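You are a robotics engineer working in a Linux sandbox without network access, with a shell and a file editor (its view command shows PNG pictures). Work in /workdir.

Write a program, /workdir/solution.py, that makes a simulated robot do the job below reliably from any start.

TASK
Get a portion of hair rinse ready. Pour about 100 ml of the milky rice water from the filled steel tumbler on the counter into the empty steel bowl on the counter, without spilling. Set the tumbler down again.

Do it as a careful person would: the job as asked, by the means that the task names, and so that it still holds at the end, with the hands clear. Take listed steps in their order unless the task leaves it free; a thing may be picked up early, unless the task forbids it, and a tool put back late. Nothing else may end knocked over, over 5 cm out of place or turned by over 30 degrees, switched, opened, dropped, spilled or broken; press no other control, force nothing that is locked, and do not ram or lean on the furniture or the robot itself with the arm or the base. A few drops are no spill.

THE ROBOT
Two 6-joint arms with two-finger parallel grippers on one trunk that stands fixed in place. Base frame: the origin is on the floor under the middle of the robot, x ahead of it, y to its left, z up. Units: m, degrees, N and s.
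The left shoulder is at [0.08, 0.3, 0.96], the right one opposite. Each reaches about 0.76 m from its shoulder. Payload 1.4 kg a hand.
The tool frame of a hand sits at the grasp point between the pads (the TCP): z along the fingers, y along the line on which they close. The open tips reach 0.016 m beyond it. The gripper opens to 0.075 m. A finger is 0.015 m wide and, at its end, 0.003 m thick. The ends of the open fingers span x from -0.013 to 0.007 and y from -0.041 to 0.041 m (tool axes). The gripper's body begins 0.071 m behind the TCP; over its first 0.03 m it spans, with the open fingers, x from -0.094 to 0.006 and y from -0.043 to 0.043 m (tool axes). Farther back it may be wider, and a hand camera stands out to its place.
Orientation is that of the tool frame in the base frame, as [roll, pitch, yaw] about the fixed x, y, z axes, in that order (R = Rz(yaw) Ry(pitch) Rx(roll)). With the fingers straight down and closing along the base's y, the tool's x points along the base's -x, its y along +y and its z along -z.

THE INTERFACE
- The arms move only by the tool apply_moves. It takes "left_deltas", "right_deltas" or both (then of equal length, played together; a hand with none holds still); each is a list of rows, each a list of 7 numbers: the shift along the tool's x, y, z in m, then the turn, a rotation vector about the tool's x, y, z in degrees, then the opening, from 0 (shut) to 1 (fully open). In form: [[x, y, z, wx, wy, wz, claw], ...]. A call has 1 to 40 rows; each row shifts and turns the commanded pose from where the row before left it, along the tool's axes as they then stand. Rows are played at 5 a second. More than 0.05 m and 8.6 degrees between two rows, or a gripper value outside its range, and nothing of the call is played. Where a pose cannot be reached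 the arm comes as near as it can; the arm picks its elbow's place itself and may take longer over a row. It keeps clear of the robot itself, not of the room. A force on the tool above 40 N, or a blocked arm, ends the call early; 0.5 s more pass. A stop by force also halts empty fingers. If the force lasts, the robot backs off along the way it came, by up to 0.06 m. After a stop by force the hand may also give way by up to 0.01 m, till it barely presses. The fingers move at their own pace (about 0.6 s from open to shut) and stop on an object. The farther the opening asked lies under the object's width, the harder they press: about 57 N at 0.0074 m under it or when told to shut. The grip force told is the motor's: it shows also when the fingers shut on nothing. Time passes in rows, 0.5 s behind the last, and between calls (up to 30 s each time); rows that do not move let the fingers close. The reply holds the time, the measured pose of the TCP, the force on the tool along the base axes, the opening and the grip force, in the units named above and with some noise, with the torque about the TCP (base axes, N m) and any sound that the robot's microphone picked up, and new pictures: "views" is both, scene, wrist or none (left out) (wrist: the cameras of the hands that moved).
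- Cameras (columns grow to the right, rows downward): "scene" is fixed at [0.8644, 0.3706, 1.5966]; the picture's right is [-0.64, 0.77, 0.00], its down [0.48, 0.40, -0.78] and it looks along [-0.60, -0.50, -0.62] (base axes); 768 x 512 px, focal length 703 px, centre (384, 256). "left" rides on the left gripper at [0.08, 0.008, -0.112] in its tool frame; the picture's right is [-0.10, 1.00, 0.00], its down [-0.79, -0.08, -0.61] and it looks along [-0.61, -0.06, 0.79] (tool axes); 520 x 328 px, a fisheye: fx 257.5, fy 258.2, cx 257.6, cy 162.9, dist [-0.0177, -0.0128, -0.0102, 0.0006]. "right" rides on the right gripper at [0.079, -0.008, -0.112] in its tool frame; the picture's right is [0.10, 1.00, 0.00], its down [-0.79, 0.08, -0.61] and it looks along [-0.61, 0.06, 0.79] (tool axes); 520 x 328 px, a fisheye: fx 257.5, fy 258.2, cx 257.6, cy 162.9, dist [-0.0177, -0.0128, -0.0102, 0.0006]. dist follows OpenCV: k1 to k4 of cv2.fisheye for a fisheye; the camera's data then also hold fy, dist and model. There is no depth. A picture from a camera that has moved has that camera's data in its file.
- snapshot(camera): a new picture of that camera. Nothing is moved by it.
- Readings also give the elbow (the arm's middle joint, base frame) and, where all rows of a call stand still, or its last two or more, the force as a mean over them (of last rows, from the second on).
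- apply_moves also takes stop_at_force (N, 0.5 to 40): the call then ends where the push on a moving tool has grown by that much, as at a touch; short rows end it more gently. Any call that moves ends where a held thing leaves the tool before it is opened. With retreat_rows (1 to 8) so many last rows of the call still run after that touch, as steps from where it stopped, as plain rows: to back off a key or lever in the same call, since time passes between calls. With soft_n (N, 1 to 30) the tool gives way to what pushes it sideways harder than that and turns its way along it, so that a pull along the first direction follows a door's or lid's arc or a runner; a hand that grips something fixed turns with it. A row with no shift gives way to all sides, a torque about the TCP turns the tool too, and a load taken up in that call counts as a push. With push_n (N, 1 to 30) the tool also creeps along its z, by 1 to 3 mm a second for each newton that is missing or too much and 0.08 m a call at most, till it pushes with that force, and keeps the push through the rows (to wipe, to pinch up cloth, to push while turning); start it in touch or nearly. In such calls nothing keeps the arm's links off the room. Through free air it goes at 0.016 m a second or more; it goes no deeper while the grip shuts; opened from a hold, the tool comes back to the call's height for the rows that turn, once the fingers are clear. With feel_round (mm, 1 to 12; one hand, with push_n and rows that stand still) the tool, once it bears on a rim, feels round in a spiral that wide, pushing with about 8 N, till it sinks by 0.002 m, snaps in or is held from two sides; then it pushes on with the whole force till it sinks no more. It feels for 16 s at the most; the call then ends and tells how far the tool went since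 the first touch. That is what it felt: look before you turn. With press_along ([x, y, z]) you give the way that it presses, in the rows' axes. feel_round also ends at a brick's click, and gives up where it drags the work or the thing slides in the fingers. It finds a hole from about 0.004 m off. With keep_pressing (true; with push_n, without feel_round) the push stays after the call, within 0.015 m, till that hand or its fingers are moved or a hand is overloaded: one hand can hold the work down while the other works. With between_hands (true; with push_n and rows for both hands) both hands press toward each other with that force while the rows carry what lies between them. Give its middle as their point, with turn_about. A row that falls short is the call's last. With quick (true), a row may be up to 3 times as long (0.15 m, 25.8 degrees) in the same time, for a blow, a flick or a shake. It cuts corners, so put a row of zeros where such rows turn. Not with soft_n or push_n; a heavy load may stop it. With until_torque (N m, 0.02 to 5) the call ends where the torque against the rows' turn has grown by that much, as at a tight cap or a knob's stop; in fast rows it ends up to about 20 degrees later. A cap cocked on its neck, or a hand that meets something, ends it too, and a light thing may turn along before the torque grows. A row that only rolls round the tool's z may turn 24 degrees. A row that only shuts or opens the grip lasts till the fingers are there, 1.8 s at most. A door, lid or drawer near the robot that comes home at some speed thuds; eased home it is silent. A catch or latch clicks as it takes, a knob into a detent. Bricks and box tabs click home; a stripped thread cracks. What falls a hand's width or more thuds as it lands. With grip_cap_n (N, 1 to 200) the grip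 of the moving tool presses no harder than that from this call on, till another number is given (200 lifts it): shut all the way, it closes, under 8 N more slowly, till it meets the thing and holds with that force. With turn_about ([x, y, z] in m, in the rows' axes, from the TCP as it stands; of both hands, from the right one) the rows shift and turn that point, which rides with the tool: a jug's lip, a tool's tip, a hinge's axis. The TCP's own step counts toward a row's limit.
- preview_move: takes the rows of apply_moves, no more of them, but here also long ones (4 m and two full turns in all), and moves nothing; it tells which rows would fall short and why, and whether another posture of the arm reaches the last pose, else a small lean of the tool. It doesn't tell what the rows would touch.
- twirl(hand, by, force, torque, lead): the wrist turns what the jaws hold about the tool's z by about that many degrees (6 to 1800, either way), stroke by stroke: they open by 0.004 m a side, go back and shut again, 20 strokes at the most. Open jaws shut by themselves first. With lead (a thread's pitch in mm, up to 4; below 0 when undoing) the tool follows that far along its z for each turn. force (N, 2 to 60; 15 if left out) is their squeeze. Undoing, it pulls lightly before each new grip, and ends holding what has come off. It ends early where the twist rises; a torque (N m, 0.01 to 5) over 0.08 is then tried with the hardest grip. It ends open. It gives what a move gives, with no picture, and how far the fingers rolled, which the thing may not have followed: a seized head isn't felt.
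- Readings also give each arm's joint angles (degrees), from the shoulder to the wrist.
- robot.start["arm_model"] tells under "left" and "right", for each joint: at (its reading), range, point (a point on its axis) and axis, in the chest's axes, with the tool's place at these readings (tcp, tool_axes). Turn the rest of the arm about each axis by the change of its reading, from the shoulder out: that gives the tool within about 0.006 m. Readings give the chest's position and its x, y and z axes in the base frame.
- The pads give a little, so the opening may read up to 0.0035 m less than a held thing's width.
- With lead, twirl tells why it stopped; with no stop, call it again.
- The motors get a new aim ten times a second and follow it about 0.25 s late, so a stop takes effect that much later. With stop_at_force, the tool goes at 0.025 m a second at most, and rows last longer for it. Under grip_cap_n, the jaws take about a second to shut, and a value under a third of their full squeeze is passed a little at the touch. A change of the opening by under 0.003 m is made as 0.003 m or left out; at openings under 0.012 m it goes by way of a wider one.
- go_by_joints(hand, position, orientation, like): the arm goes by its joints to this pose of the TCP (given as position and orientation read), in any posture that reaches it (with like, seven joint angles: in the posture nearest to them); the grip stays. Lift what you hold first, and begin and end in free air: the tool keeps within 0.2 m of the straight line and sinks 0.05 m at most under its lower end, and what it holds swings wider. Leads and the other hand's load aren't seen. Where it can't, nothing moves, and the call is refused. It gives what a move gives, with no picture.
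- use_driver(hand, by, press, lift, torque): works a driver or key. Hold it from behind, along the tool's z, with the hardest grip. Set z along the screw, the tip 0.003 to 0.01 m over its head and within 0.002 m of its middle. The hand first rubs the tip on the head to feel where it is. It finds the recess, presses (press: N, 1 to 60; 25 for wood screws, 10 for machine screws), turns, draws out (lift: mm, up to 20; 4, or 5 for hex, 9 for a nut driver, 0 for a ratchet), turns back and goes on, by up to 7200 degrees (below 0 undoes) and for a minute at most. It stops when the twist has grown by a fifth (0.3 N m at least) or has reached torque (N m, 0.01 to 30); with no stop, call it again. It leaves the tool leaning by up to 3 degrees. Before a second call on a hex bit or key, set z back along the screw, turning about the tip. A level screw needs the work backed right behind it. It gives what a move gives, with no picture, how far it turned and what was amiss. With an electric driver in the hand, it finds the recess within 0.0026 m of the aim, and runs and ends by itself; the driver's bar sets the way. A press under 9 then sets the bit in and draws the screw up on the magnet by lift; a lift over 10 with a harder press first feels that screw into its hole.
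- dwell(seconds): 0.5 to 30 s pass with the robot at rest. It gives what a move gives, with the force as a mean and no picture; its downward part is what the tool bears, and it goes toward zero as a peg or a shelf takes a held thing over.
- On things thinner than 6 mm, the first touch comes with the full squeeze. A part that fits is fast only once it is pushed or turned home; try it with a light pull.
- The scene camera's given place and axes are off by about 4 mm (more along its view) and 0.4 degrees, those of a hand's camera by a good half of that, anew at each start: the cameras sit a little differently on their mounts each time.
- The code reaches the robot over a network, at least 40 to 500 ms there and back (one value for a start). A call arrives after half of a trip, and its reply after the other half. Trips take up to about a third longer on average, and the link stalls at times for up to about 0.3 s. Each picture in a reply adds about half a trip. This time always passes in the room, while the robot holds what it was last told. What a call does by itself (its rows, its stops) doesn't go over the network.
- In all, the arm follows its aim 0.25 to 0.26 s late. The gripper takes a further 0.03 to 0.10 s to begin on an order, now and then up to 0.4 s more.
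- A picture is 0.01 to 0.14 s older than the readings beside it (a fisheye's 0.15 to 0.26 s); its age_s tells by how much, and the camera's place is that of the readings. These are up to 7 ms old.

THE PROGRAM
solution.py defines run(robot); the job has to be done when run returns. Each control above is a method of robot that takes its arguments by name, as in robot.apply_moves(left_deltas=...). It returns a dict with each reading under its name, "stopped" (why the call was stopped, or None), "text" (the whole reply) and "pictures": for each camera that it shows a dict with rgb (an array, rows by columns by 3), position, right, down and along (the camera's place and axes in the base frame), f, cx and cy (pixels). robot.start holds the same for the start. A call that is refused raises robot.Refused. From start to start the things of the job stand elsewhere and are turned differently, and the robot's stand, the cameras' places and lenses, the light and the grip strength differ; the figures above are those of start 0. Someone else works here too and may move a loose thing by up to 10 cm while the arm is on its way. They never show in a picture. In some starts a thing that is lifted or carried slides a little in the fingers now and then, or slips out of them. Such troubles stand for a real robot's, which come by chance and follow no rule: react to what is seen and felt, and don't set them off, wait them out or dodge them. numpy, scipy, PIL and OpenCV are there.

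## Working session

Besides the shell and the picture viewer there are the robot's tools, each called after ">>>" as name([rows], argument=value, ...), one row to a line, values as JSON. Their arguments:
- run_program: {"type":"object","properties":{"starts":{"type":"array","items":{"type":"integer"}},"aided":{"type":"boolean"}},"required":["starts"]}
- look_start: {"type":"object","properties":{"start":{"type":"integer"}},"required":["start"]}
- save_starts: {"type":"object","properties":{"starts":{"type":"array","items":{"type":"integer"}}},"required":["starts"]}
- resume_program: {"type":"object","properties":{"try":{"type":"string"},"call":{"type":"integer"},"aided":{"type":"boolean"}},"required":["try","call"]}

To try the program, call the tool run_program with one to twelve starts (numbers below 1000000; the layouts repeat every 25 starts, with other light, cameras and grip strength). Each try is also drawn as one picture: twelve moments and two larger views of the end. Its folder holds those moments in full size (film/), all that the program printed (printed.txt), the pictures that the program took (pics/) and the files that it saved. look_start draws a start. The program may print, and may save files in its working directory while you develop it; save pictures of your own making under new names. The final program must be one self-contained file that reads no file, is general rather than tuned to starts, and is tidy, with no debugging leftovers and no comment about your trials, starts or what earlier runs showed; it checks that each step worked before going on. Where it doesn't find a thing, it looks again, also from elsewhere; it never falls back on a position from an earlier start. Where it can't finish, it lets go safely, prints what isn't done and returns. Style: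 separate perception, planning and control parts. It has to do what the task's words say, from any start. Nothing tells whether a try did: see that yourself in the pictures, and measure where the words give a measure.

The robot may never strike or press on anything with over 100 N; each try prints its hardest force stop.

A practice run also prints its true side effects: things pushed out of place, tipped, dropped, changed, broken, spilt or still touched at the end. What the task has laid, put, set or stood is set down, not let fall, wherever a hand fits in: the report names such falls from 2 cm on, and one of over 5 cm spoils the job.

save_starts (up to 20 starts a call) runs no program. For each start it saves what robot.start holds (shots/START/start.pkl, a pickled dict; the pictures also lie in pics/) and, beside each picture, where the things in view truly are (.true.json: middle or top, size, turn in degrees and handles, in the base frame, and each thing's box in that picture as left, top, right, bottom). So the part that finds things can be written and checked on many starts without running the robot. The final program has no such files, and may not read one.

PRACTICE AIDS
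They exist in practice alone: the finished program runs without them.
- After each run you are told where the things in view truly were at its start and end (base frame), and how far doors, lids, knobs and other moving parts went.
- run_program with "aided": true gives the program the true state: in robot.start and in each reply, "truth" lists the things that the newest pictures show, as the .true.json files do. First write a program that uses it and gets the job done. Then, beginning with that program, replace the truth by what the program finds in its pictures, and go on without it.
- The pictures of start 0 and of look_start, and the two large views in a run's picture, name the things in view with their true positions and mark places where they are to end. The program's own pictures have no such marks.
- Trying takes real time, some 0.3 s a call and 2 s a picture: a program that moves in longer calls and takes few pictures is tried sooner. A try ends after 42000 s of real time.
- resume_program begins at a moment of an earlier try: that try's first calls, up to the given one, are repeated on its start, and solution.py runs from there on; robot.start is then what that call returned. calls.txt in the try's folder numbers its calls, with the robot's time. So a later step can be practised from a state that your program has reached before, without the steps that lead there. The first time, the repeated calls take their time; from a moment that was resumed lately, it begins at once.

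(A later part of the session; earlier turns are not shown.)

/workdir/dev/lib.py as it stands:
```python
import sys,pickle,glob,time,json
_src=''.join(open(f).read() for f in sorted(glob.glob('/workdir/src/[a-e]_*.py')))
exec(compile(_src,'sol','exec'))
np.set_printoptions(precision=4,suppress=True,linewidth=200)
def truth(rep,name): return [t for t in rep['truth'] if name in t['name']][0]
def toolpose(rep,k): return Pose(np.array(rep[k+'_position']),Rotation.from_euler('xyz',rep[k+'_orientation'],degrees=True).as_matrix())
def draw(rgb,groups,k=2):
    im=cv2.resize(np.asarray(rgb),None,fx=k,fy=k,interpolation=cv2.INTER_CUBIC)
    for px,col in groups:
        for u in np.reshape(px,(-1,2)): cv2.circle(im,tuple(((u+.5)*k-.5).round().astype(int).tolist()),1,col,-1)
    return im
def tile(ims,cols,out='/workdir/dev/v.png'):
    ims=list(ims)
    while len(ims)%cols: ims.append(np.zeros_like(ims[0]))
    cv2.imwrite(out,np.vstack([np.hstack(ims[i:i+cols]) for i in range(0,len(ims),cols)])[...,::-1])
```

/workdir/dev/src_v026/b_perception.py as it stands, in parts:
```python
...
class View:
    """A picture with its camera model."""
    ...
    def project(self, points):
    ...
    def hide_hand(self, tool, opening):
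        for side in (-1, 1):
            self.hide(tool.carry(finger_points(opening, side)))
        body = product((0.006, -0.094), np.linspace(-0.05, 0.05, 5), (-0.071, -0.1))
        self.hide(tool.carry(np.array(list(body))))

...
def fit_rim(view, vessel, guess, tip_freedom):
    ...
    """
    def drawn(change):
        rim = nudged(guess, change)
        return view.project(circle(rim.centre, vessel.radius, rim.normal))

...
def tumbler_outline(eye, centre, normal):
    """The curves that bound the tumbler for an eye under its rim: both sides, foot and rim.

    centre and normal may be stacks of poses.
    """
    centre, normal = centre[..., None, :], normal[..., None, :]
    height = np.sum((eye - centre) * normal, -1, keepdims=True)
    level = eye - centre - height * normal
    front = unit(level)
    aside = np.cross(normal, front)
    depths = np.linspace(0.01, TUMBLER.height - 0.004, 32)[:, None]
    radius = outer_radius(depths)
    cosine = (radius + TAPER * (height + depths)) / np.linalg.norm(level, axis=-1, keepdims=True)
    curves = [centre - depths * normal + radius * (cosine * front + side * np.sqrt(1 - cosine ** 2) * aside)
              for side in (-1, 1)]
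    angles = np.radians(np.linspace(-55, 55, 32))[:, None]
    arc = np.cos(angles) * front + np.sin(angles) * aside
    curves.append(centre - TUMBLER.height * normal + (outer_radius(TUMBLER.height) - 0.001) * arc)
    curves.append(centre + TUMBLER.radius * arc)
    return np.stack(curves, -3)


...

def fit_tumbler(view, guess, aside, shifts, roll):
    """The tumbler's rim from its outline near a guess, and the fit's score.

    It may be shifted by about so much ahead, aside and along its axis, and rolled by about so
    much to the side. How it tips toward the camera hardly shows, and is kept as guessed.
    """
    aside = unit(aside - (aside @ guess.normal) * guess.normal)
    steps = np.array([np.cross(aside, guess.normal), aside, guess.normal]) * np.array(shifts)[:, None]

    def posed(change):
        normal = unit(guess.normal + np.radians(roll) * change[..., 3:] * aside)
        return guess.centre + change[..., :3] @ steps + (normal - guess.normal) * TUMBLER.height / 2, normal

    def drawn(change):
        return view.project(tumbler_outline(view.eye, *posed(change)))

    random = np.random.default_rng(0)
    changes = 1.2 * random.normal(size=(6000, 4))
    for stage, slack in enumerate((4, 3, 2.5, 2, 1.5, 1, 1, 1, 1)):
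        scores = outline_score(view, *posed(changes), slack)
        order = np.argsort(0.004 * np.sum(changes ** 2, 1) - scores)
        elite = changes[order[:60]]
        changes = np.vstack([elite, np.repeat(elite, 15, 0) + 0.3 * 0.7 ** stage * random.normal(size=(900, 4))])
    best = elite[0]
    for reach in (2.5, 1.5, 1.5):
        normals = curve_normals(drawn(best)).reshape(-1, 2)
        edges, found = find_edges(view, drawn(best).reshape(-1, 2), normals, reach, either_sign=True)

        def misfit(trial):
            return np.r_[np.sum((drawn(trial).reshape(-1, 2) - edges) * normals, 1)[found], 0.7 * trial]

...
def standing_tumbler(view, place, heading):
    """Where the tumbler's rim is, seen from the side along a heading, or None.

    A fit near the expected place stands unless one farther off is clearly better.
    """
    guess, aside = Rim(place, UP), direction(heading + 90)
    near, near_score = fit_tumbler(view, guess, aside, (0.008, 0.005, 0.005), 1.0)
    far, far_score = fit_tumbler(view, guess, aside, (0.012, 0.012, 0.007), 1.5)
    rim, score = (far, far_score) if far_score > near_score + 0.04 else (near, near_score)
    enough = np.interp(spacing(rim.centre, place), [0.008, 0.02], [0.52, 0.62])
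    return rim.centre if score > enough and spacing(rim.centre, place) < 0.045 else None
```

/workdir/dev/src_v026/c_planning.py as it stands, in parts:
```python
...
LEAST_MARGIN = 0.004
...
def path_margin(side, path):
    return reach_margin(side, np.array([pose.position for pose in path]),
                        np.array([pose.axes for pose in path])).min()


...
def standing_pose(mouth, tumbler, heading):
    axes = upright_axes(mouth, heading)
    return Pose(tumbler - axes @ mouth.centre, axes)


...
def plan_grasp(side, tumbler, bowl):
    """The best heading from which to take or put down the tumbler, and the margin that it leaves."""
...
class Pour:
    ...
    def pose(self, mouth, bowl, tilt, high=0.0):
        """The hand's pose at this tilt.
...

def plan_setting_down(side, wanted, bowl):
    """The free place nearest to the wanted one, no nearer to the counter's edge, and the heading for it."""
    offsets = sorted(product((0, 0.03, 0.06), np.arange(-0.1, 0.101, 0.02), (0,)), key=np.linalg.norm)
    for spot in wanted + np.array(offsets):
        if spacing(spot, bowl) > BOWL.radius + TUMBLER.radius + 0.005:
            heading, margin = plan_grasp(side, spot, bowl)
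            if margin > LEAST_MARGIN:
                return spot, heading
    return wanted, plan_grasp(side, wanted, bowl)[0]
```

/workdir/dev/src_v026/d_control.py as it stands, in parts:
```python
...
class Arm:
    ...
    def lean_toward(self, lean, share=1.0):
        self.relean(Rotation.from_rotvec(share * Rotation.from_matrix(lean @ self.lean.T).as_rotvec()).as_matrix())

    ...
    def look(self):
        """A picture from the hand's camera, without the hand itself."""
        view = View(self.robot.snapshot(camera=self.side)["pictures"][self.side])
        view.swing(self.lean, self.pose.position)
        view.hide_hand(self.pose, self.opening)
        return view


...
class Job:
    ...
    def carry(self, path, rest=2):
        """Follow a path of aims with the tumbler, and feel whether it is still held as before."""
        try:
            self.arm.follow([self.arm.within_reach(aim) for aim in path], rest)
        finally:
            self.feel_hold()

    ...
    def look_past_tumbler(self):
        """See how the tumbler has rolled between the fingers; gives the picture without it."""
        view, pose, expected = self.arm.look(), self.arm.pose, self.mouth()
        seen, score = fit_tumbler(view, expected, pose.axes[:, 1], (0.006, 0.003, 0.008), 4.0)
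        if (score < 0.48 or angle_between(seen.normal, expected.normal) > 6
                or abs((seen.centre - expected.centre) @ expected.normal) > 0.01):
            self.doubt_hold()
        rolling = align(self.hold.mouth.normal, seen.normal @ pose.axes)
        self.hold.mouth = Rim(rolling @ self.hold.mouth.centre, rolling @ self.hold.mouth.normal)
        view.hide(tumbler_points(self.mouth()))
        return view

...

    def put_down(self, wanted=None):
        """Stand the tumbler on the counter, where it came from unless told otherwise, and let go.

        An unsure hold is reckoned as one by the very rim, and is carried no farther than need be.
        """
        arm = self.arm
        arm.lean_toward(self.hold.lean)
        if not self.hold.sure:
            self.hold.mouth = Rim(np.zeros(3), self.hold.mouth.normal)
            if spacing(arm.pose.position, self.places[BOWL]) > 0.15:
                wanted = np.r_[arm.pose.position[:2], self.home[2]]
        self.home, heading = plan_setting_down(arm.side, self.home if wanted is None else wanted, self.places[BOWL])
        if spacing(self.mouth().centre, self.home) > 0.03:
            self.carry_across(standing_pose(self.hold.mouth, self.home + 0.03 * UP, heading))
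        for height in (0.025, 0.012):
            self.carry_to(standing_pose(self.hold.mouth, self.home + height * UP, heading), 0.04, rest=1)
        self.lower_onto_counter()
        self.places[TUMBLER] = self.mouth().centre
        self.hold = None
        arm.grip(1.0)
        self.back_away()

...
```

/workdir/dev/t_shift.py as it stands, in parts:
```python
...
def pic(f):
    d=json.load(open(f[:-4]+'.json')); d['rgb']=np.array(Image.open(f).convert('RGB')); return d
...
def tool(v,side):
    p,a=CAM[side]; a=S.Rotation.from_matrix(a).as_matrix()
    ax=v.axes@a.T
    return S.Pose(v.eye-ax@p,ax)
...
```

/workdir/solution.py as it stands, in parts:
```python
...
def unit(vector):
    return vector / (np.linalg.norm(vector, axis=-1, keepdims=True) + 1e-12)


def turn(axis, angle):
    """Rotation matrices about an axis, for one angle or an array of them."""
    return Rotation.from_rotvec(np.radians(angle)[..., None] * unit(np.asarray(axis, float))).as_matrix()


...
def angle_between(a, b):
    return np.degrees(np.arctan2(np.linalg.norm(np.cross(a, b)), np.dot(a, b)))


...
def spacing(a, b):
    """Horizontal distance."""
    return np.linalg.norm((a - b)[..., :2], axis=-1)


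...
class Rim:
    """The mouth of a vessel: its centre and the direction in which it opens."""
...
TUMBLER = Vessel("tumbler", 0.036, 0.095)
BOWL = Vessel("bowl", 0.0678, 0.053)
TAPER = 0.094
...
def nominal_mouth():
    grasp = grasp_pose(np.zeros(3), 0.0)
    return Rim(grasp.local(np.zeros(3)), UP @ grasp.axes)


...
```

```bash
cd /workdir; python3 - <<'E'
p='src/b_perception.py'; s=open(p).read()
old=s[s.index("def fit_tumbler("):s.index("    def drawn(change):\n        return view.project(tumbler_outline")]
new='''def fit_tumbler(view, guess, aside, shifts, tips):
    """The tumbler's rim from its outline near a guess, and the fit's score.

    It may be shifted by about so much ahead, aside and along its axis, and tipped by about so
    much aside and ahead. The tip ahead shows only roughly; if left out, it is kept as guessed.
    """
    aside = unit(aside - (aside @ guess.normal) * guess.normal)
    ahead = np.cross(aside, guess.normal)
    steps = np.array([ahead, aside, guess.normal]) * np.array(shifts)[:, None]
    leans = np.array([aside, ahead])[:len(tips)] * np.radians(tips)[:, None]
    count = len(steps) + len(leans)

    def posed(change):
        normal = unit(guess.normal + change[..., 3:] @ leans)
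        return guess.centre + change[..., :3] @ steps + (normal - guess.normal) * TUMBLER.height / 2, normal

'''
s=s.replace(old,new)
s=s.replace("random.normal(size=(6000, 4))","random.normal(size=(6000, count))")
s=s.replace("        changes = np.vstack([elite, np.repeat(elite, 15, 0) + 0.3 * 0.7 ** stage * random.normal(size=(900, 4))])",
"        changes = np.vstack([elite, np.repeat(elite, 15, 0) + 0.3 * 0.7 ** stage * random.normal(size=(900, count))])")
s=s.replace("(0.008, 0.005, 0.005), 1.0)","(0.008, 0.005, 0.005), (1.0,))").replace("(0.012, 0.012, 0.007), 1.5)","(0.012, 0.012, 0.007), (1.5,))")
open(p,'w').write(s)
p='src/d_control.py'; s=open(p).read()
s=s.replace("(0.006, 0.003, 0.008), 4.0)","(0.006, 0.003, 0.008), (4.0,))")
open(p,'w').write(s)
E
mkdir -p /tmp/cand; cat src/[a-e]_*.py > /tmp/cand/solution.py
cat > dev/t_pivot2.py <<'E'
import sys,time; sys.path.insert(0,'/tmp/cand'); import solution
sys.path.insert(0,'/workdir/dev')
from t_shift import *
from multiprocessing import Pool
def one(f):
    side=f[:-4].split('_')[-1]
    v=S.View(pic(f)); t=tool(v,side)
    m=S.nominal_mouth(); g=S.Rim(t.carry(m.centre),t.axes@m.normal)
    tilt=S.angle_between(g.normal,S.UP)
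    if not (t.position[2]<1.06 and 15<tilt<60 and abs(t.axes[2,1])>0.2): return None
    v.hide_hand(t,0.061)
    out=[]
    for p in (-30.,-15.,0.):
        R=S.turn([0,1,0],p); n=R@m.normal
        gg=S.Rim(t.carry(0.032*n),t.axes@n)
        r,sc=S.fit_tumbler(v,gg,t.axes[:,1],(0.006,0.002,0.012),(3.0,8.0))
        n=r.normal@t.axes
        piv=np.degrees(np.arcsin(np.cross(m.normal,n)[1])); d=(r.centre-t.position)@r.normal
        out.append((sc,piv,np.degrees(np.arcsin(n[1])),1e3*d))
    b=max(out)
    if b[0]<0.45: return None
    return '%s %s tilt %2.0f score %.2f pivot %5.1f roll %4.1f depth %2.0f | '%(f.split('/')[-3],os.path.basename(f)[:5],tilt,*b)+' '.join('%.2f:%.0f'%o[:2] for o in out)
if __name__=='__main__':
    fs=[f for a in sys.argv[1:] for d in sorted(glob.glob('/workdir/runs/'+a)) for f in sorted(glob.glob(d+'/pics/*_right.png')+glob.glob(d+'/pics/*_left.png'))]
    with Pool(2) as p:
        for l in p.imap(one,fs):
            if l: print(l,flush=True)
E
export OMP_NUM_THREADS=1; time python3 dev/t_pivot2.py '026*' 017_start307 017_start324 019_start410 019_start417 '02[34]_start410' 2>&1 | grep -v Warn
```

```text
026_start506 069_l tilt 29 score 0.80 pivot  -0.1 roll -1.6 depth 45 | 0.77:-0 0.80:-0 0.80:-0
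026_start506 072_l tilt 37 score 0.81 pivot   0.8 roll -1.9 depth 44 | 0.79:1 0.80:2 0.81:1
026_start506 075_l tilt 37 score 0.81 pivot   2.8 roll -2.3 depth 44 | 0.77:2 0.80:2 0.81:3
026_start506 083_l tilt 29 score 0.77 pivot  -1.0 roll -1.8 depth 45 | 0.74:-1 0.77:-1 0.77:-1
026_start507 069_l tilt 32 score 0.71 pivot -12.2 roll  2.3 depth 25 | 0.70:-12 0.71:-12 0.71:-12
026_start507 111_l tilt 32 score 0.78 pivot  -0.4 roll  1.5 depth 48 | 0.77:-1 0.78:-1 0.78:-0
026_start507 113_l tilt 41 score 0.77 pivot   0.5 roll -0.1 depth 46 | 0.74:2 0.77:1 0.77:2
026_start507 117_l tilt 41 score 0.71 pivot   5.4 roll  0.4 depth 46 | 0.69:5 0.71:6 0.71:5
026_start507 124_l tilt 33 score 0.79 pivot   0.9 roll  0.1 depth 46 | 0.75:-0 0.79:1 0.79:1
026_start509 038_r tilt 29 score 0.76 pivot   2.1 roll -2.1 depth 43 | 0.73:2 0.75:2 0.76:2
026_start509 041_r tilt 31 score 0.72 pivot   0.9 roll -2.2 depth 42 | 0.71:1 0.72:1 0.72:1
026_start509 044_r tilt 32 score 0.72 pivot  -0.2 roll -1.6 depth 43 | 0.71:-1 0.71:-2 0.72:-0
026_start509 047_r tilt 36 score 0.76 pivot   1.6 roll -1.6 depth 42 | 0.74:4 0.76:2 0.76:2
026_start509 051_r tilt 36 score 0.77 pivot   3.7 roll -0.4 depth 42 | 0.77:3 0.77:4 0.77:4
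026_start509 059_r tilt 27 score 0.73 pivot  -0.3 roll -2.0 depth 43 | 0.71:-0 0.73:-0 0.72:-0
026_start510 035_r tilt 29 score 0.79 pivot  -0.5 roll -0.3 depth 44 | 0.78:-0 0.79:-0 0.79:-0
026_start510 038_r tilt 40 score 0.79 pivot  -0.7 roll -0.9 depth 44 | 0.78:4 0.79:-1 0.79:-1
026_start510 042_r tilt 40 score 0.76 pivot   1.4 roll -0.8 depth 45 | 0.75:2 0.75:1 0.76:1
026_start510 051_r tilt 32 score 0.73 pivot  -0.8 roll -0.5 depth 44 | 0.72:-1 0.73:-1 0.72:-0
026_start511 071_l tilt 29 score 0.76 pivot  -1.5 roll  0.3 depth 47 | 0.75:-2 0.75:-2 0.76:-1
026_start511 074_l tilt 39 score 0.81 pivot  -0.3 roll  0.1 depth 46 | 0.81:-0 0.81:-0 0.81:-0
026_start511 077_l tilt 40 score 0.77 pivot   2.4 roll -0.5 depth 45 | 0.74:2 0.77:2 0.77:2
026_start511 085_l tilt 31 score 0.76 pivot  -0.8 roll  0.3 depth 46 | 0.76:-1 0.76:-1 0.76:-1
  curves = [centre - depths * normal + radius * (cosine * front + side * np.sqrt(1 - cosine ** 2) * aside)
026_start512 099_l tilt 49 score 0.66 pivot -63.6 roll  4.0 depth 32 | 0.66:-64 0.42:-21 0.40:-22
026_start512 119_l tilt 25 score 0.79 pivot   2.4 roll -1.0 depth 45 | 0.77:2 0.78:4 0.79:2
026_start512 121_l tilt 34 score 0.81 pivot   3.5 roll -0.7 depth 44 | 0.81:3 0.81:3 0.81:3
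026_start512 125_l tilt 34 score 0.83 pivot   2.8 roll -0.2 depth 46 | 0.83:3 0.81:3 0.83:3
026_start512 132_l tilt 27 score 0.81 pivot   3.7 roll -1.1 depth 45 | 0.79:4 0.81:4 0.81:4
026_start513 073_l tilt 29 score 0.84 pivot  -0.8 roll -0.3 depth 45 | 0.82:-1 0.84:-1 0.84:-1
026_start513 076_l tilt 38 score 0.78 pivot  -0.5 roll  0.3 depth 45 | 0.76:-0 0.76:-0 0.78:-1
026_start513 079_l tilt 38 score 0.76 pivot   1.0 roll  0.2 depth 44 | 0.71:2 0.72:2 0.76:1
026_start513 087_l tilt 28 score 0.82 pivot   0.1 roll -0.0 depth 45 | 0.82:0 0.82:0 0.82:1
026_start515 012_r tilt 48 score 0.46 pivot -42.8 roll  6.9 depth 66 | 0.46:-43 0.46:-43 0.41:-44
026_start515 049_l tilt 36 score 0.47 pivot  -6.7 roll 14.0 depth 39 | 0.41:-25 0.47:-7 0.46:-5
026_start515 070_l tilt 28 score 0.81 pivot  -0.3 roll -0.8 depth 46 | 0.79:-1 0.81:-0 0.81:-0
026_start515 073_l tilt 37 score 0.82 pivot  -0.4 roll -0.8 depth 46 | 0.79:-0 0.81:-0 0.82:-0
026_start515 076_l tilt 37 score 0.77 pivot   1.0 roll -1.4 depth 46 | 0.77:1 0.77:1 0.77:1
026_start515 084_l tilt 28 score 0.80 pivot  -0.0 roll -1.6 depth 45 | 0.78:-0 0.79:-1 0.80:-0
026_start516 011_r tilt 37 score 0.46 pivot -22.8 roll -8.5 depth 49 | 0.46:-23 0.45:-27 0.44:-23
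026_start516 034_r tilt 31 score 0.87 pivot   1.0 roll  0.9 depth 44 | 0.87:1 0.87:1 0.87:1
026_start516 037_r tilt 38 score 0.89 pivot   4.6 roll  0.9 depth 43 | 0.89:5 0.89:5 0.89:5
026_start516 041_r tilt 38 score 0.84 pivot   3.6 roll  2.5 depth 44 | 0.83:2 0.84:3 0.84:4
026_start516 049_r tilt 28 score 0.84 pivot   1.2 roll  0.4 depth 44 | 0.83:1 0.84:1 0.84:1
026_start519 035_r tilt 33 score 0.85 pivot   2.0 roll  1.7 depth 47 | 0.84:2 0.85:2 0.85:2
026_start519 038_r tilt 40 score 0.85 pivot   2.7 roll  1.9 depth 46 | 0.85:3 0.84:3 0.85:3
026_start519 041_r tilt 40 score 0.77 pivot  -4.3 roll  2.2 depth 46 | 0.77:6 0.77:-4 0.77:4
026_start519 049_r tilt 31 score 0.83 pivot   1.9 roll  1.7 depth 47 | 0.79:2 0.81:2 0.83:2
026_start522 035_r tilt 28 score 0.83 pivot   2.9 roll -1.4 depth 45 | 0.77:3 0.82:3 0.83:3
026_start522 038_r tilt 38 score 0.86 pivot   1.4 roll -0.9 depth 45 | 0.84:2 0.85:1 0.86:1
026_start522 042_r tilt 38 score 0.81 pivot   2.5 roll -1.0 depth 46 | 0.75:2 0.75:3 0.81:3
026_start522 050_r tilt 29 score 0.85 pivot   1.1 roll -1.8 depth 47 | 0.81:3 0.82:3 0.85:1
026_start524 009_r tilt 36 score 0.62 pivot -11.8 roll -1.4 depth 53 | 0.60:-10 0.62:-12 0.61:-12
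026_start524 034_r tilt 36 score 0.88 pivot   1.4 roll  2.6 depth 46 | 0.87:1 0.88:1 0.88:1
026_start524 037_r tilt 39 score 0.89 pivot   1.5 roll  2.5 depth 46 | 0.87:2 0.89:1 0.89:1
026_start524 041_r tilt 38 score 0.85 pivot   3.2 roll  3.8 depth 42 | 0.85:3 0.84:3 0.84:2
026_start524 049_r tilt 27 score 0.89 pivot   1.6 roll  2.7 depth 45 | 0.86:1 0.89:1 0.89:2
017_start307 099_r tilt 33 score 0.53 pivot -22.9 roll -12.7 depth 48 | 0.53:-23 0.53:-24 0.51:-23
017_start307 145_l tilt 33 score 0.77 pivot   0.4 roll  1.3 depth 46 | 0.75:0 0.76:0 0.77:0
017_start307 147_l tilt 44 score 0.78 pivot   0.6 roll -0.2 depth 45 | 0.77:1 0.78:-1 0.78:1
017_start307 156_l tilt 35 score 0.84 pivot   2.1 roll  0.0 depth 45 | 0.82:0 0.83:1 0.84:2
017_start324 009_r tilt 36 score 0.56 pivot -10.0 roll -7.1 depth 50 | 0.54:-11 0.56:-10 0.55:-11
017_start324 014_r tilt 46 score 0.46 pivot -58.8 roll  2.2 depth -17 | 0.46:-59 0.29:-28 0.27:5
017_start324 037_r tilt 36 score 0.80 pivot   2.4 roll  0.8 depth 46 | 0.79:4 0.80:2 0.80:2
017_start324 040_r tilt 40 score 0.80 pivot   4.7 roll  0.4 depth 46 | 0.79:5 0.80:5 0.80:5
017_start324 050_r tilt 32 score 0.77 pivot   6.1 roll  1.1 depth 48 | 0.76:6 0.77:6 0.77:6
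019_start410 035_r tilt 29 score 0.66 pivot  -1.8 roll  2.3 depth 32 | 0.65:-2 0.66:-2 0.66:-2
019_start410 084_r tilt 30 score 0.87 pivot   1.2 roll  1.9 depth 46 | 0.87:3 0.87:3 0.87:1
019_start410 086_r tilt 39 score 0.85 pivot   2.1 roll  1.2 depth 46 | 0.85:2 0.85:3 0.85:3
019_start410 097_r tilt 31 score 0.61 pivot -21.8 roll -3.4 depth 22 | 0.61:-22 0.61:-22 0.61:-22
019_start410 147_r tilt 31 score 0.75 pivot  -6.2 roll -2.2 depth 21 | 0.75:-6 0.74:-6 0.75:-6
019_start410 186_r tilt 31 score 0.85 pivot   2.4 roll  1.6 depth 45 | 0.84:4 0.84:3 0.85:2
019_start410 188_r tilt 40 score 0.85 pivot   2.9 roll  1.4 depth 45 | 0.84:3 0.84:3 0.85:3
019_start410 197_r tilt 32 score 0.84 pivot   2.6 roll  1.4 depth 45 | 0.84:3 0.84:3 0.84:3
019_start417 108_r tilt 32 score 0.80 pivot   3.9 roll  1.8 depth 45 | 0.79:4 0.80:4 0.80:4
019_start417 110_r tilt 39 score 0.81 pivot   0.5 roll  1.1 depth 44 | 0.78:1 0.80:0 0.81:0
019_start417 120_r tilt 29 score 0.82 pivot   0.7 roll  1.1 depth 45 | 0.81:1 0.82:1 0.82:1
023_start410 034_r tilt 29 score 0.83 pivot   4.2 roll  1.9 depth 46 | 0.82:4 0.82:4 0.83:4
023_start410 037_r tilt 38 score 0.82 pivot   2.1 roll  1.9 depth 46 | 0.82:2 0.82:2 0.82:2
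023_start410 041_r tilt 39 score 0.80 pivot   5.3 roll  3.0 depth 46 | 0.78:5 0.78:5 0.80:5
024_start410 042_r tilt 48 score 0.45 pivot -47.4 roll -1.1 depth 33 | 0.45:-47 0.39:-30 0.38:-34
024_start410 065_r tilt 29 score 0.83 pivot   2.4 roll  0.1 depth 45 | 0.81:2 0.83:2 0.81:2
024_start410 068_r tilt 40 score 0.84 pivot   1.9 roll  0.3 depth 45 | 0.83:2 0.84:2 0.84:2
024_start410 071_r tilt 40 score 0.77 pivot   2.9 roll  0.7 depth 46 | 0.72:3 0.76:3 0.77:3
024_start410 116_r tilt 46 score 0.68 pivot -64.2 roll  1.8 depth 17 | 0.68:-64 0.43:-50 0.31:14
024_start410 161_r tilt 30 score 0.82 pivot   3.1 roll  1.9 depth 43 | 0.79:4 0.82:3 0.81:3
024_start410 164_r tilt 38 score 0.84 pivot   2.2 roll  1.6 depth 43 | 0.84:2 0.83:2 0.84:2
024_start410 167_r tilt 38 score 0.81 pivot   4.0 roll  1.8 depth 44 | 0.81:4 0.81:4 0.81:4
024_start410 174_r tilt 29 score 0.81 pivot  -0.3 roll  2.0 depth 44 | 0.80:1 0.81:-0 0.80:-1
real	2m2.441s
user	3m51.619s
sys	0m9.293s
```

```bash
cd /workdir; python3 - <<'E'
p='src/b_perception.py'; s=open(p).read()
old="    cosine = (radius + TAPER * (height + depths)) / np.linalg.norm(level, axis=-1, keepdims=True)\n"
assert old in s
s=s.replace(old,"    cosine = np.minimum((radius + TAPER * (height + depths)) / np.linalg.norm(level, axis=-1, keepdims=True), 1)\n")
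s=s.rstrip('\n')+'''


def swing_in_fingers(view, tool, axis):
    """By how much the held tumbler has turned about the tool's y from an axis in the tool frame, or 0 if unclear."""
    guess = turn([0, 1, 0], -12.0) @ axis
    rim, score = fit_tumbler(view, Rim(tool.carry(0.032 * guess), tool.axes @ guess), tool.axes[:, 1],
                             (0.006, 0.002, 0.012), (3.0, 8.0))
    return np.degrees(np.arcsin(np.cross(axis, rim.normal @ tool.axes)[1])) if score > 0.56 else 0.0


'''
open(p,'w').write(s)

p='src/c_planning.py'; s=open(p).read()
old=s[s.index("def plan_setting_down("):]
new='''def plan_setting_down(side, wanted, bowl, mouths):
    """The free place nearest to the wanted one, no nearer to the counter's edge, and the heading for it.

    Also gives the first of these ways of holding with which the arm can stand the tumbler upright.
    """
    offsets = sorted(product((0, 0.03, 0.06), np.arange(-0.1, 0.101, 0.02), (0,)), key=np.linalg.norm)
    for mouth, spot in product(mouths, wanted + np.array(offsets)):
        if spacing(spot, bowl) > BOWL.radius + TUMBLER.radius + 0.005:
            heading, margin = plan_grasp(side, spot, bowl)
            if margin > LEAST_MARGIN and path_margin(side, [standing_pose(mouth, spot, heading)]) > 0:
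                return spot, heading, mouth
    return wanted, plan_grasp(side, wanted, bowl)[0], mouths[-1]


'''
s=s.replace(old,new); open(p,'w').write(s)

p='src/d_control.py'; s=open(p).read()
old=s[s.index("    def put_down("):s.index("        if spacing(self.mouth().centre, self.home) > 0.03:")]
new='''    def shifted_mouths(self):
        """How a tumbler that has shifted lies in the hand: as it is seen, then with less and less of its swing.

        It is reckoned as held by the very rim. A swing of its foot toward the hand is left out,
        since making up for that would bring the camera down on the counter.
        """
        axis = self.hold.mouth.normal
        swing = np.clip(swing_in_fingers(self.arm.look(), self.arm.pose, axis), -30, 0)
        return [Rim(np.zeros(3), turn([0, 1, 0], share * swing) @ axis) for share in (1.0, 0.5, 0.0)]

    def put_down(self, wanted=None):
        """Stand the tumbler on the counter, where it came from unless told otherwise, and let go.

        In an unsure hold it is carried no farther than need be.
        """
        arm, bowl = self.arm, self.places[BOWL]
        arm.lean_toward(self.hold.lean)
        if not self.hold.sure and spacing(arm.pose.position, bowl) > 0.15:
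            wanted = np.r_[arm.pose.position[:2], self.home[2]]
        elif wanted is None:
            wanted = self.home
        mouths = [self.hold.mouth] if self.hold.sure else self.shifted_mouths()
        self.home, heading, self.hold.mouth = plan_setting_down(arm.side, wanted, bowl, mouths)
'''
s=s.replace(old,new); open(p,'w').write(s)
E
cat > dev/x_swing.py <<'E'

_swing=swing_in_fingers
def swing_in_fingers(view,tool,axis):
    guess = turn([0, 1, 0], -12.0) @ axis
    r=_swing(view,tool,axis); print('swing %.1f'%r); return r
_psd=plan_setting_down
def plan_setting_down(side,wanted,bowl,mouths):
    r=_psd(side,wanted,bowl,mouths)
    print('set down',side,np.round(r[0]-wanted,3),'mouth',[m is r[2] for m in mouths].index(True),'of',len(mouths),'margin %.3f'%path_margin(side,[standing_pose(r[2],r[0],r[1])])); return r
E
python3 dev/build.py final; diff dev/solution_v026.py solution.py; awk 'length>120' solution.py|wc -l; python3 dev/build.py dev dev/x_swing.py; python3 -c "import solution"
```

```text
421c421
<     cosine = (radius + TAPER * (height + depths)) / np.linalg.norm(level, axis=-1, keepdims=True)
---
>     cosine = np.minimum((radius + TAPER * (height + depths)) / np.linalg.norm(level, axis=-1, keepdims=True), 1)
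447c447
< def fit_tumbler(view, guess, aside, shifts, roll):
---
> def fit_tumbler(view, guess, aside, shifts, tips):
450,451c450,451
<     It may be shifted by about so much ahead, aside and along its axis, and rolled by about so
<     much to the side. How it tips toward the camera hardly shows, and is kept as guessed.
---
>     It may be shifted by about so much ahead, aside and along its axis, and tipped by about so
>     much aside and ahead. The tip ahead shows only roughly; if left out, it is kept as guessed.
454c454,457
<     steps = np.array([np.cross(aside, guess.normal), aside, guess.normal]) * np.array(shifts)[:, None]
---
>     ahead = np.cross(aside, guess.normal)
>     steps = np.array([ahead, aside, guess.normal]) * np.array(shifts)[:, None]
>     leans = np.array([aside, ahead])[:len(tips)] * np.radians(tips)[:, None]
>     count = len(steps) + len(leans)
457c460
<         normal = unit(guess.normal + np.radians(roll) * change[..., 3:] * aside)
---
>         normal = unit(guess.normal + change[..., 3:] @ leans)
464c467
<     changes = 1.2 * random.normal(size=(6000, 4))
---
>     changes = 1.2 * random.normal(size=(6000, count))
469c472
<         changes = np.vstack([elite, np.repeat(elite, 15, 0) + 0.3 * 0.7 ** stage * random.normal(size=(900, 4))])
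---
>         changes = np.vstack([elite, np.repeat(elite, 15, 0) + 0.3 * 0.7 ** stage * random.normal(size=(900, count))])
488,489c491,492
<     near, near_score = fit_tumbler(view, guess, aside, (0.008, 0.005, 0.005), 1.0)
<     far, far_score = fit_tumbler(view, guess, aside, (0.012, 0.012, 0.007), 1.5)
---
>     near, near_score = fit_tumbler(view, guess, aside, (0.008, 0.005, 0.005), (1.0,))
>     far, far_score = fit_tumbler(view, guess, aside, (0.012, 0.012, 0.007), (1.5,))
494a498,505
> def swing_in_fingers(view, tool, axis):
>     """By how much the held tumbler has turned about the tool's y from an axis in the tool frame, or 0 if unclear."""
>     guess = turn([0, 1, 0], -12.0) @ axis
>     rim, score = fit_tumbler(view, Rim(tool.carry(0.032 * guess), tool.axes @ guess), tool.axes[:, 1],
>                              (0.006, 0.002, 0.012), (3.0, 8.0))
>     return np.degrees(np.arcsin(np.cross(axis, rim.normal @ tool.axes)[1])) if score > 0.56 else 0.0
> 
> 
765,766c776,780
< def plan_setting_down(side, wanted, bowl):
<     """The free place nearest to the wanted one, no nearer to the counter's edge, and the heading for it."""
---
> def plan_setting_down(side, wanted, bowl, mouths):
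>     """The free place nearest to the wanted one, no nearer to the counter's edge, and the heading for it.
> 
>     Also gives the first of these ways of holding with which the arm can stand the tumbler upright.
>     """
768c782
<     for spot in wanted + np.array(offsets):
---
>     for mouth, spot in product(mouths, wanted + np.array(offsets)):
771,773c785,787
<             if margin > LEAST_MARGIN:
<                 return spot, heading
<     return wanted, plan_grasp(side, wanted, bowl)[0]
---
>             if margin > LEAST_MARGIN and path_margin(side, [standing_pose(mouth, spot, heading)]) > 0:
>                 return spot, heading, mouth
>     return wanted, plan_grasp(side, wanted, bowl)[0], mouths[-1]
1184c1198
<         seen, score = fit_tumbler(view, expected, pose.axes[:, 1], (0.006, 0.003, 0.008), 4.0)
---
>         seen, score = fit_tumbler(view, expected, pose.axes[:, 1], (0.006, 0.003, 0.008), (4.0,))
1269a1284,1293
>     def shifted_mouths(self):
>         """How a tumbler that has shifted lies in the hand: as it is seen, then with less and less of its swing.
> 
>         It is reckoned as held by the very rim. A swing of its foot toward the hand is left out,
>         since making up for that would bring the camera down on the counter.
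>         """
>         axis = self.hold.mouth.normal
>         swing = np.clip(swing_in_fingers(self.arm.look(), self.arm.pose, axis), -30, 0)
>         return [Rim(np.zeros(3), turn([0, 1, 0], share * swing) @ axis) for share in (1.0, 0.5, 0.0)]
> 
1273c1297
<         An unsure hold is reckoned as one by the very rim, and is carried no farther than need be.
---
>         In an unsure hold it is carried no farther than need be.
1275c1299
<         arm = self.arm
---
>         arm, bowl = self.arm, self.places[BOWL]
1277,1281c1301,1306
<         if not self.hold.sure:
<             self.hold.mouth = Rim(np.zeros(3), self.hold.mouth.normal)
<             if spacing(arm.pose.position, self.places[BOWL]) > 0.15:
<                 wanted = np.r_[arm.pose.position[:2], self.home[2]]
<         self.home, heading = plan_setting_down(arm.side, self.home if wanted is None else wanted, self.places[BOWL])
---
>         if not self.hold.sure and spacing(arm.pose.position, bowl) > 0.15:
>             wanted = np.r_[arm.pose.position[:2], self.home[2]]
>         elif wanted is None:
>             wanted = self.home
>         mouths = [self.hold.mouth] if self.hold.sure else self.shifted_mouths()
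>         self.home, heading, self.hold.mouth = plan_setting_down(arm.side, wanted, bowl, mouths)
0
```

>>> run_program(starts=[507,512,513,410])

```text
start 507: the program ran to its end; ended at 243 s after 108 calls; force stops 0; side effects: spilled 9 ml or g; something was spilt; picture: runs/027_start507/film.png
truly, at the start (base frame, m): steel tumbler middle [0.518, -0.184, 0.928], turned -175.0 degrees; steel bowl middle [0.571, 0.171, 0.906], turned -42.0 degrees; top drawer unit drawer middle [0.702, -0.375, 0.755], slid to 0.0 (shut 0.0, open 0.475); second drawer unit drawer middle [0.702, -0.375, 0.605], slid to 0.0 (shut 0.0, open 0.475)
truly, at the end (base frame, m): steel tumbler middle [0.537, 0.021, 0.928], turned -62.0 degrees; steel bowl middle [0.571, 0.171, 0.906], turned -42.0 degrees
truly, parts that move: top drawer unit drawer slides from 0 (shut) to 475 (open) mm: 0 at the start, 0 to 0 on the way, 0 at the end; second drawer unit drawer slides from 0 (shut) to 475 (open) mm: 0 at the start, 0 to 0 on the way, 0 at the end; kitchen scale tare button slides from 0 (shut) to 2 (open) mm: -0 at the start, -0 to -0 on the way, -0 at the end
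The tumbler holds 133 ml.
set down right [0. 0. 0.] mouth 0 of 1 margin 0.085
A step failed: the tumbler slipped from the fingers.
The tumbler holds 124 ml.
set down left [0. 0. 0.] mouth 0 of 1 margin 0.098
The tumbler holds 19 ml.
Done: about 105 ml are in the bowl, and the tumbler stands on the counter.

start 512: the program ran to its end; ended at 315 s after 125 calls; force stops 0; side effects: none; picture: runs/027_start512/film.png
truly, at the start (base frame, m): steel tumbler middle [0.512, -0.157, 0.928], turned -178.0 degrees; steel bowl middle [0.614, 0.146, 0.906], turned 76.0 degrees; top drawer unit drawer middle [0.702, -0.175, 0.755], slid to 0.0 (shut 0.0, open 0.475); right pot cupboard door middle [0.504, 0.301, 0.475], turned to 0.0 degrees (shut 0.0, open 94.0); second drawer unit drawer middle [0.702, -0.175, 0.605], slid to 0.0 (shut 0.0, open 0.475)
truly, at the end (base frame, m): steel tumbler middle [0.542, -0.107, 0.928], turned -173.0 degrees; steel bowl middle [0.614, 0.146, 0.906], turned 76.0 degrees
truly, parts that move: top drawer unit drawer slides from 0 (shut) to 475 (open) mm: 0 at the start, 0 to 0 on the way, 0 at the end; right pot cupboard door turns from 0 (shut) to 94 (open) degrees: 0 at the start, 0 to 0 on the way, 0 at the end; second drawer unit drawer slides from 0 (shut) to 475 (open) mm: 0 at the start, 0 to 0 on the way, 0 at the end; kitchen scale tare button slides from 0 (shut) to 2 (open) mm: -0 at the start, -0 to -0 on the way, -0 at the end
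The tumbler holds 131 ml.
A step failed: the tumbler has shifted in the fingers.
swing -0.0
set down left [0. 0. 0.] mouth 0 of 3 margin 0.041
set down right [0. 0. 0.] mouth 0 of 1 margin 0.088
A step failed: the tumbler has shifted in the fingers.
swing 0.0
set down right [0. 0. 0.] mouth 0 of 3 margin 0.098
Getting clear failed: the tumbler slipped from the fingers.
The tumbler holds 133 ml.
set down left [0. 0. 0.] mouth 0 of 1 margin 0.078
The tumbler holds 31 ml.
Done: about 102 ml are in the bowl, and the tumbler stands on the counter.

start 513: the program ran to its end; ended at 280 s after 148 calls; force stops 0; side effects: none; picture: runs/027_start513/film.png
truly, at the start (base frame, m): steel tumbler middle [0.361, 0.131, 0.928], turned 57.0 degrees; steel bowl middle [0.401, 0.296, 0.906], turned 156.0 degrees; top drawer unit drawer middle [0.552, -0.225, 0.755], slid to 0.0 (shut 0.0, open 0.475); second drawer unit drawer middle [0.552, -0.225, 0.605], slid to 0.0 (shut 0.0, open 0.475); kitchen scale tare button middle [0.606, 0.557, 0.899], slid to -0.0 (shut 0.0, open 0.002)
truly, at the end (base frame, m): steel tumbler middle [0.375, 0.131, 0.928], turned 64.0 degrees; steel bowl middle [0.401, 0.296, 0.906], turned 156.0 degrees; kitchen scale tare button middle [0.606, 0.557, 0.899], slid to -0.0 (shut 0.0, open 0.002)
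truly, parts that move: top drawer unit drawer slides from 0 (shut) to 475 (open) mm: 0 at the start, 0 to 0 on the way, 0 at the end; second drawer unit drawer slides from 0 (shut) to 475 (open) mm: 0 at the start, 0 to 0 on the way, 0 at the end; kitchen scale tare button slides from 0 (shut) to 2 (open) mm: -0 at the start, -0 to -0 on the way, -0 at the end
The tumbler holds 125 ml.
A step failed: the tumbler has shifted in the fingers.
swing 2.0
set down left [0. 0. 0.] mouth 0 of 3 margin 0.054
A step failed: the tumbler has shifted in the fingers.
swing 2.7
set down left [0. 0. 0.] mouth 0 of 3 margin 0.055
A step failed: the tumbler has shifted in the fingers.
swing -1.1
set down left [0. 0. 0.] mouth 0 of 3 margin 0.057
set down left [0. 0. 0.] mouth 0 of 1 margin 0.045
The tumbler holds 26 ml.
Done: about 99 ml are in the bowl, and the tumbler stands on the counter.

start 410: the program ran to its end; ended at 140 s after 55 calls; force stops 0; side effects: none; picture: runs/027_start410/film.png
truly, at the start (base frame, m): steel tumbler middle [0.523, -0.184, 0.928], turned 29.0 degrees; steel bowl middle [0.527, 0.147, 0.906], turned 87.0 degrees; kitchen scale tare button middle [0.706, 0.357, 0.899], slid to -0.0 (shut 0.0, open 0.002); top drawer unit drawer middle [0.652, -0.425, 0.755], slid to 0.0 (shut 0.0, open 0.475); second drawer unit drawer middle [0.652, -0.425, 0.605], slid to 0.0 (shut 0.0, open 0.475); kitchen scale middle [0.79, 0.415, 0.889], turned -88.0 degrees; left pot cupboard door middle [0.454, 0.449, 0.475], turned to 0.0 degrees (shut 0.0, open 94.0)
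truly, at the end (base frame, m): steel tumbler middle [0.527, -0.185, 0.928], turned 38.0 degrees; steel bowl middle [0.527, 0.147, 0.906], turned 88.0 degrees
truly, parts that move: kitchen scale tare button slides from 0 (shut) to 2 (open) mm: -0 at the start, -0 to -0 on the way, -0 at the end; top drawer unit drawer slides from 0 (shut) to 475 (open) mm: 0 at the start, 0 to 0 on the way, 0 at the end; second drawer unit drawer slides from 0 (shut) to 475 (open) mm: 0 at the start, 0 to 0 on the way, 0 at the end; left pot cupboard door turns from 0 (shut) to 94 (open) degrees: 0 at the start, 0 to 0 on the way, 0 at the end
The tumbler holds 131 ml.
set down right [0. 0. 0.] mouth 0 of 1 margin 0.074
The tumbler holds 29 ml.
Done: about 102 ml are in the bowl, and the tumbler stands on the counter.
```

View /workdir/runs/027_start507/film.png

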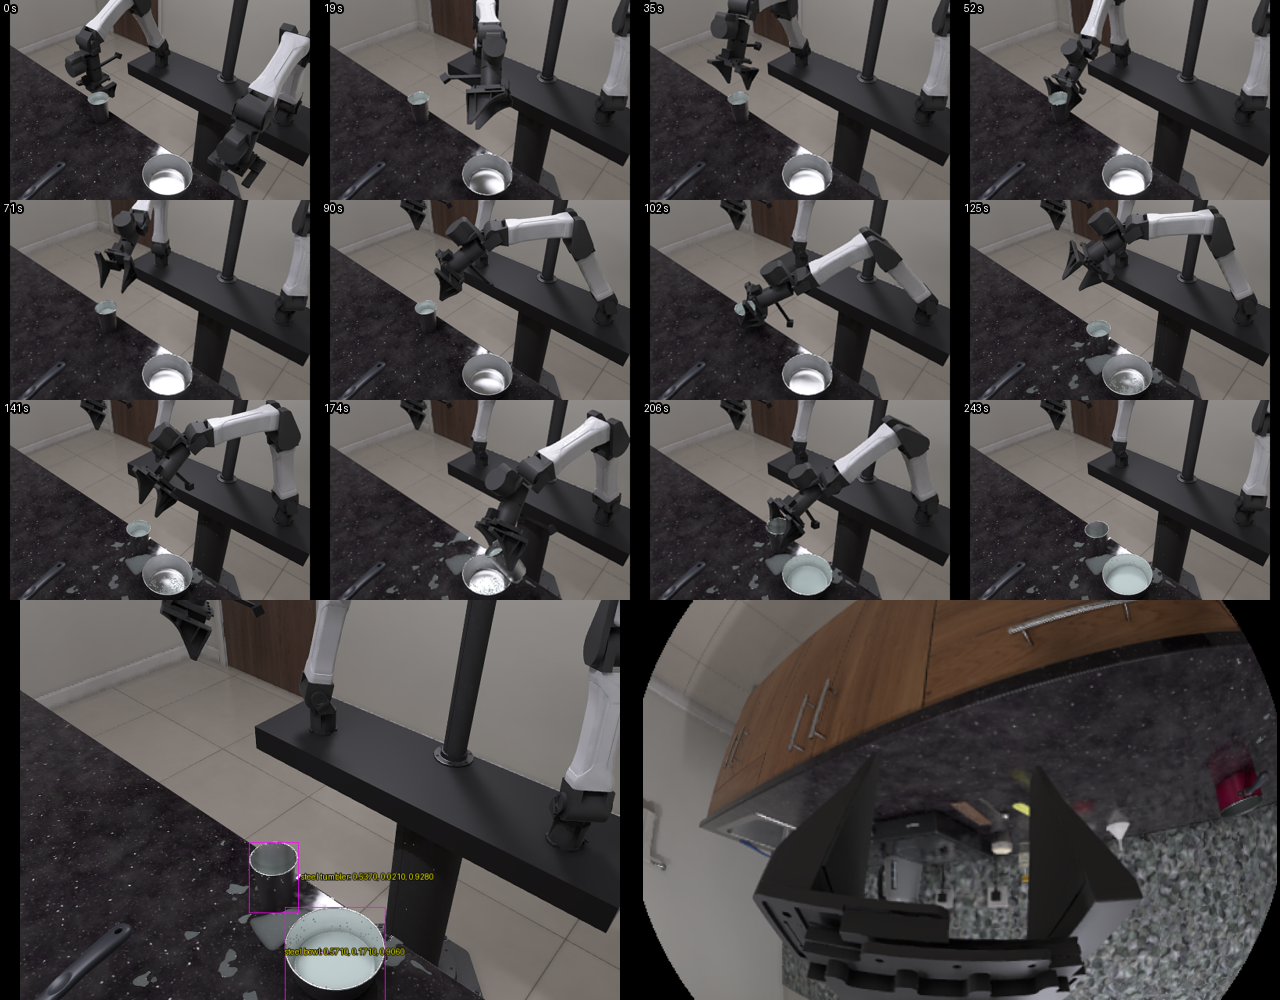

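```bash
cd /workdir; cat dev/trace.py; cat dev/wrap.py; python3 dev/trace.py runs/027_start507 2>&1 | sed -n 40,58p | cut -c1-330; grep -l "slipped from" runs/*/printed.txt
```

```text
from lib import *
def load(run): return pickle.load(open(glob.glob(f'/workdir/runs/{run}')[0]+'/log.pkl','rb'))
def walk(run):
    last={}
    for i,e in enumerate(load(run)):
        last={**last,**{k:v for k,v in e['rep'].items() if k not in('pictures','truth')}}
        yield i,e,last
def tr(rep,name):
    t=[t for t in rep.get('truth',[]) if t['name']=='steel '+name]
    return t[0] if t else None
if __name__=='__main__':
    lo,hi=(int(sys.argv[2]),int(sys.argv[3])) if len(sys.argv)>2 else (0,999)
    for i,e,last in walk(sys.argv[1]):
        st=e.get('state')
        if not st or not lo<=i<=hi or e['kind']=='end': continue
        k=st['side']; P=toolpose(last,k); P=Pose(P.position,st['lean']@P.axes)
        o=f"{i} {last['time_s']:.0f}s {e['tag']} {k[0]} {(P.position*1000).round().astype(int)} w{last[k+'_width']*1000:.1f} Fz{last[k+'_force'][2]:.0f}"
        t=tr(e['rep'],'tumbler')
        if st['mouth'] is not None:
            n=P.axes@st['mouth'][1]; mid=P.carry(st['mouth'][0])-n*.0475; o+=f' tilt {angle_between(n,UP):.1f}'
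            if t: o+=f" true {t['tilt']} dpos {((np.array(t['centre'])-mid)*1000).round().astype(int)}"
        elif t: o+=f" T {t['centre']} {t['tilt']}"
        b=tr(e['rep'],'bowl')
        if b and 'bowl' in st['places']: o+=f" dB {((np.r_[b['centre'][:2],.933]-st['places']['bowl'])*1000).round().astype(int)}"
        if e['rep'].get('stopped'): o+=' STOP '+e['rep']['stopped']
        for key in e['rep']:
            if 'sound' in key or 'heard' in key: o+=f" {key}={e['rep'][key]}"
        print(o)


# ---- development logging (not part of the final program) ----
import pickle as _pickle, sys as _sys, traceback as _tb
_LOG=[]
_EXTRA=%EXTRA%
class _Proxy:
    def __init__(s,r): s._r=r; s.start=r.start; s.Refused=r.Refused; s.job=None; _LOG.append(dict(kind='start',tag='start',rep=dict(r.start)))
    def _tag(s):
        f=_sys._getframe(2); n=[]
        while f:
            if f.f_code.co_name in('bowl_has_moved','display','lower_onto_counter','use','make_safe','scan_scene','seek','inspect','gauge','take','see_bowl','approach_bowl','pour','put_down','back_away','grip'): n.append(f.f_code.co_name)
            f=f.f_back
        return '/'.join(n[::-1])
    def _state(s):
        j=s.job
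        if j is None or j.arm is None: return {}
        a=j.arm; h=j.hold
        return dict(side=a.side,lean=a.lean.copy(),aim=(a.aim.position,a.aim.axes),places={k.name:v.copy() for k,v in j.places.items()},mouth=None if h is None else (h.mouth.centre,h.mouth.normal),held=j.held,poured=j.poured,unbooked=j.unbooked)
    def apply_moves(s,**kw):
        tag=s._tag(); st=s._state()
        if _EXTRA and (tag in _EXTRA): kw=dict(kw,views=_EXTRA[tag])
        rep=s._r.apply_moves(**kw); _LOG.append(dict(kind='move',tag=tag,kw=kw,rep=dict(rep),state=st)); return rep
    def snapshot(s,**kw):
        tag=s._tag(); st=s._state(); rep=s._r.snapshot(**kw); _LOG.append(dict(kind='snap',tag=tag,kw=kw,rep=dict(rep),state=st)); return rep
_run=run; _init=Job.__init__
def _init2(self,robot):
    _init(self,robot); robot.job=self
Job.__init__=_init2
def run(robot):
    p=_Proxy(robot)
    try: _run(p)
    except Exception: _tb.print_exc(file=_sys.stdout)
    finally:
        _LOG.append(dict(kind='end',tag='end',rep={},state=p._state())); _pickle.dump(_LOG,open('log.pkl','wb'))
runs/006_start2/printed.txt
runs/010_start11/printed.txt
runs/015_start124/printed.txt
runs/019_start405/printed.txt
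runs/019_start412/printed.txt
runs/024_start410/printed.txt
runs/027_start507/printed.txt
runs/027_start512/printed.txt
```

```bash
cd /workdir/dev; python3 trace.py 027_start507 44 53 | cut -c1-330; for r in 006_start2 010_start11 015_start124 024_start410 027_start512; do echo == $r; python3 trace.py $r 2>&1 | grep -B2 STOP | cut -c1-260; done; for r in 019_start405 019_start412; do echo == $r; cat ../runs/$r/printed.txt; done
```

```text
44 96s take l [516 -92 910] w75.0 Fz-0
45 98s take l [ 532 -104  916] w75.0 Fz-1
46 99s take l [ 543 -113  916] w75.0 Fz1
47 100s take l [ 550 -122  915] w75.0 Fz-1
48 102s take/grip l [ 551 -123  915] w64.6 Fz1
49 105s take l [ 550 -120  917] w64.6 Fz-3 tilt 1.9
50 110s pour/approach_bowl l [ 537   58 1030] w0.0 Fz0 tilt 3.6 STOP stopped in row 18 (left hand): the held thing left the tool; the commanded pose is now the measured one
51 111s make_safe l [ 536   58 1029] w0.0 Fz-4
52 113s make_safe/grip l [ 536   58 1030] w74.9 Fz-2
53 117s inspect l [ 480  148 1050] w74.9 Fz-4
== 006_start2
== 010_start11
25 56s take r [ 587 -210  947] w63.8 Fz-5 tilt 1.8 true 2 dpos [ -6  -2 -12] dB [  9  -6 -13]
26 58s take r [ 588 -212 1024] w63.8 Fz-4 tilt 0.2 true 2 dpos [ -5  -2 -13] dB [  9  -6 -13]
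27 60s put_down r [ 585 -112 1067] w0.0 Fz1 tilt 4.5 true 0 dpos [   0  -29 -133] dB [  9  -6 -13] STOP stopped in row 8 (right hand): the held thing left the tool; the commanded pose is now the measured one
== 015_start124
22 51s take/grip r [ 469 -348  948] w63.5 Fz0
23 53s take r [ 468 -348  961] w63.5 Fz-4 tilt 0.8
24 59s pour/approach_bowl r [ 490  -87 1031] w0.0 Fz1 tilt 4.4 STOP stopped in row 21 (right hand): the held thing left the tool; the commanded pose is now the measured one
== 024_start410
22 50s take/grip r [ 533 -183  912] w64.4 Fz0
23 52s take r [ 529 -184  920] w64.4 Fz-4 tilt 1.9
24 56s pour/approach_bowl r [ 551    4 1010] w0.0 Fz-1 tilt 4.2 STOP stopped in row 16 (right hand): the held thing left the tool; the commanded pose is now the measured one
--
102 221s take/grip r [539 -41 914] w64.4 Fz0
103 223s take r [536 -42 917] w64.4 Fz-5 tilt 2.0
104 227s pour/approach_bowl r [ 558   47 1039] w0.0 Fz-1 tilt 4.9 STOP stopped in row 13 (right hand): the held thing left the tool; the commanded pose is now the measured one
== 027_start512
63 154s put_down r [ 529 -117  980] w66.8 Fz-4 tilt 0.4
64 154s make_safe/put_down r [ 529 -117  980] w66.8 Fz-4 tilt 0.4
65 158s make_safe/put_down r [ 537 -115 1027] w0.0 Fz0 tilt 3.0 STOP stopped in row 7 (right hand): the held thing left the tool; the commanded pose is now the measured one
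== 019_start405
The tumbler holds 127 ml.
A step failed: the tumbler slipped from the fingers.
The tumbler holds 129 ml.
The tumbler holds 34 ml.
Done: about 96 ml are in the bowl, and the tumbler stands on the counter.
== 019_start412
The tumbler holds 128 ml.
A step failed: the tumbler slipped from the fingers.
The tumbler holds 129 ml.
The tumbler holds 36 ml.
Done: about 92 ml are in the bowl, and the tumbler stands on the counter.
```

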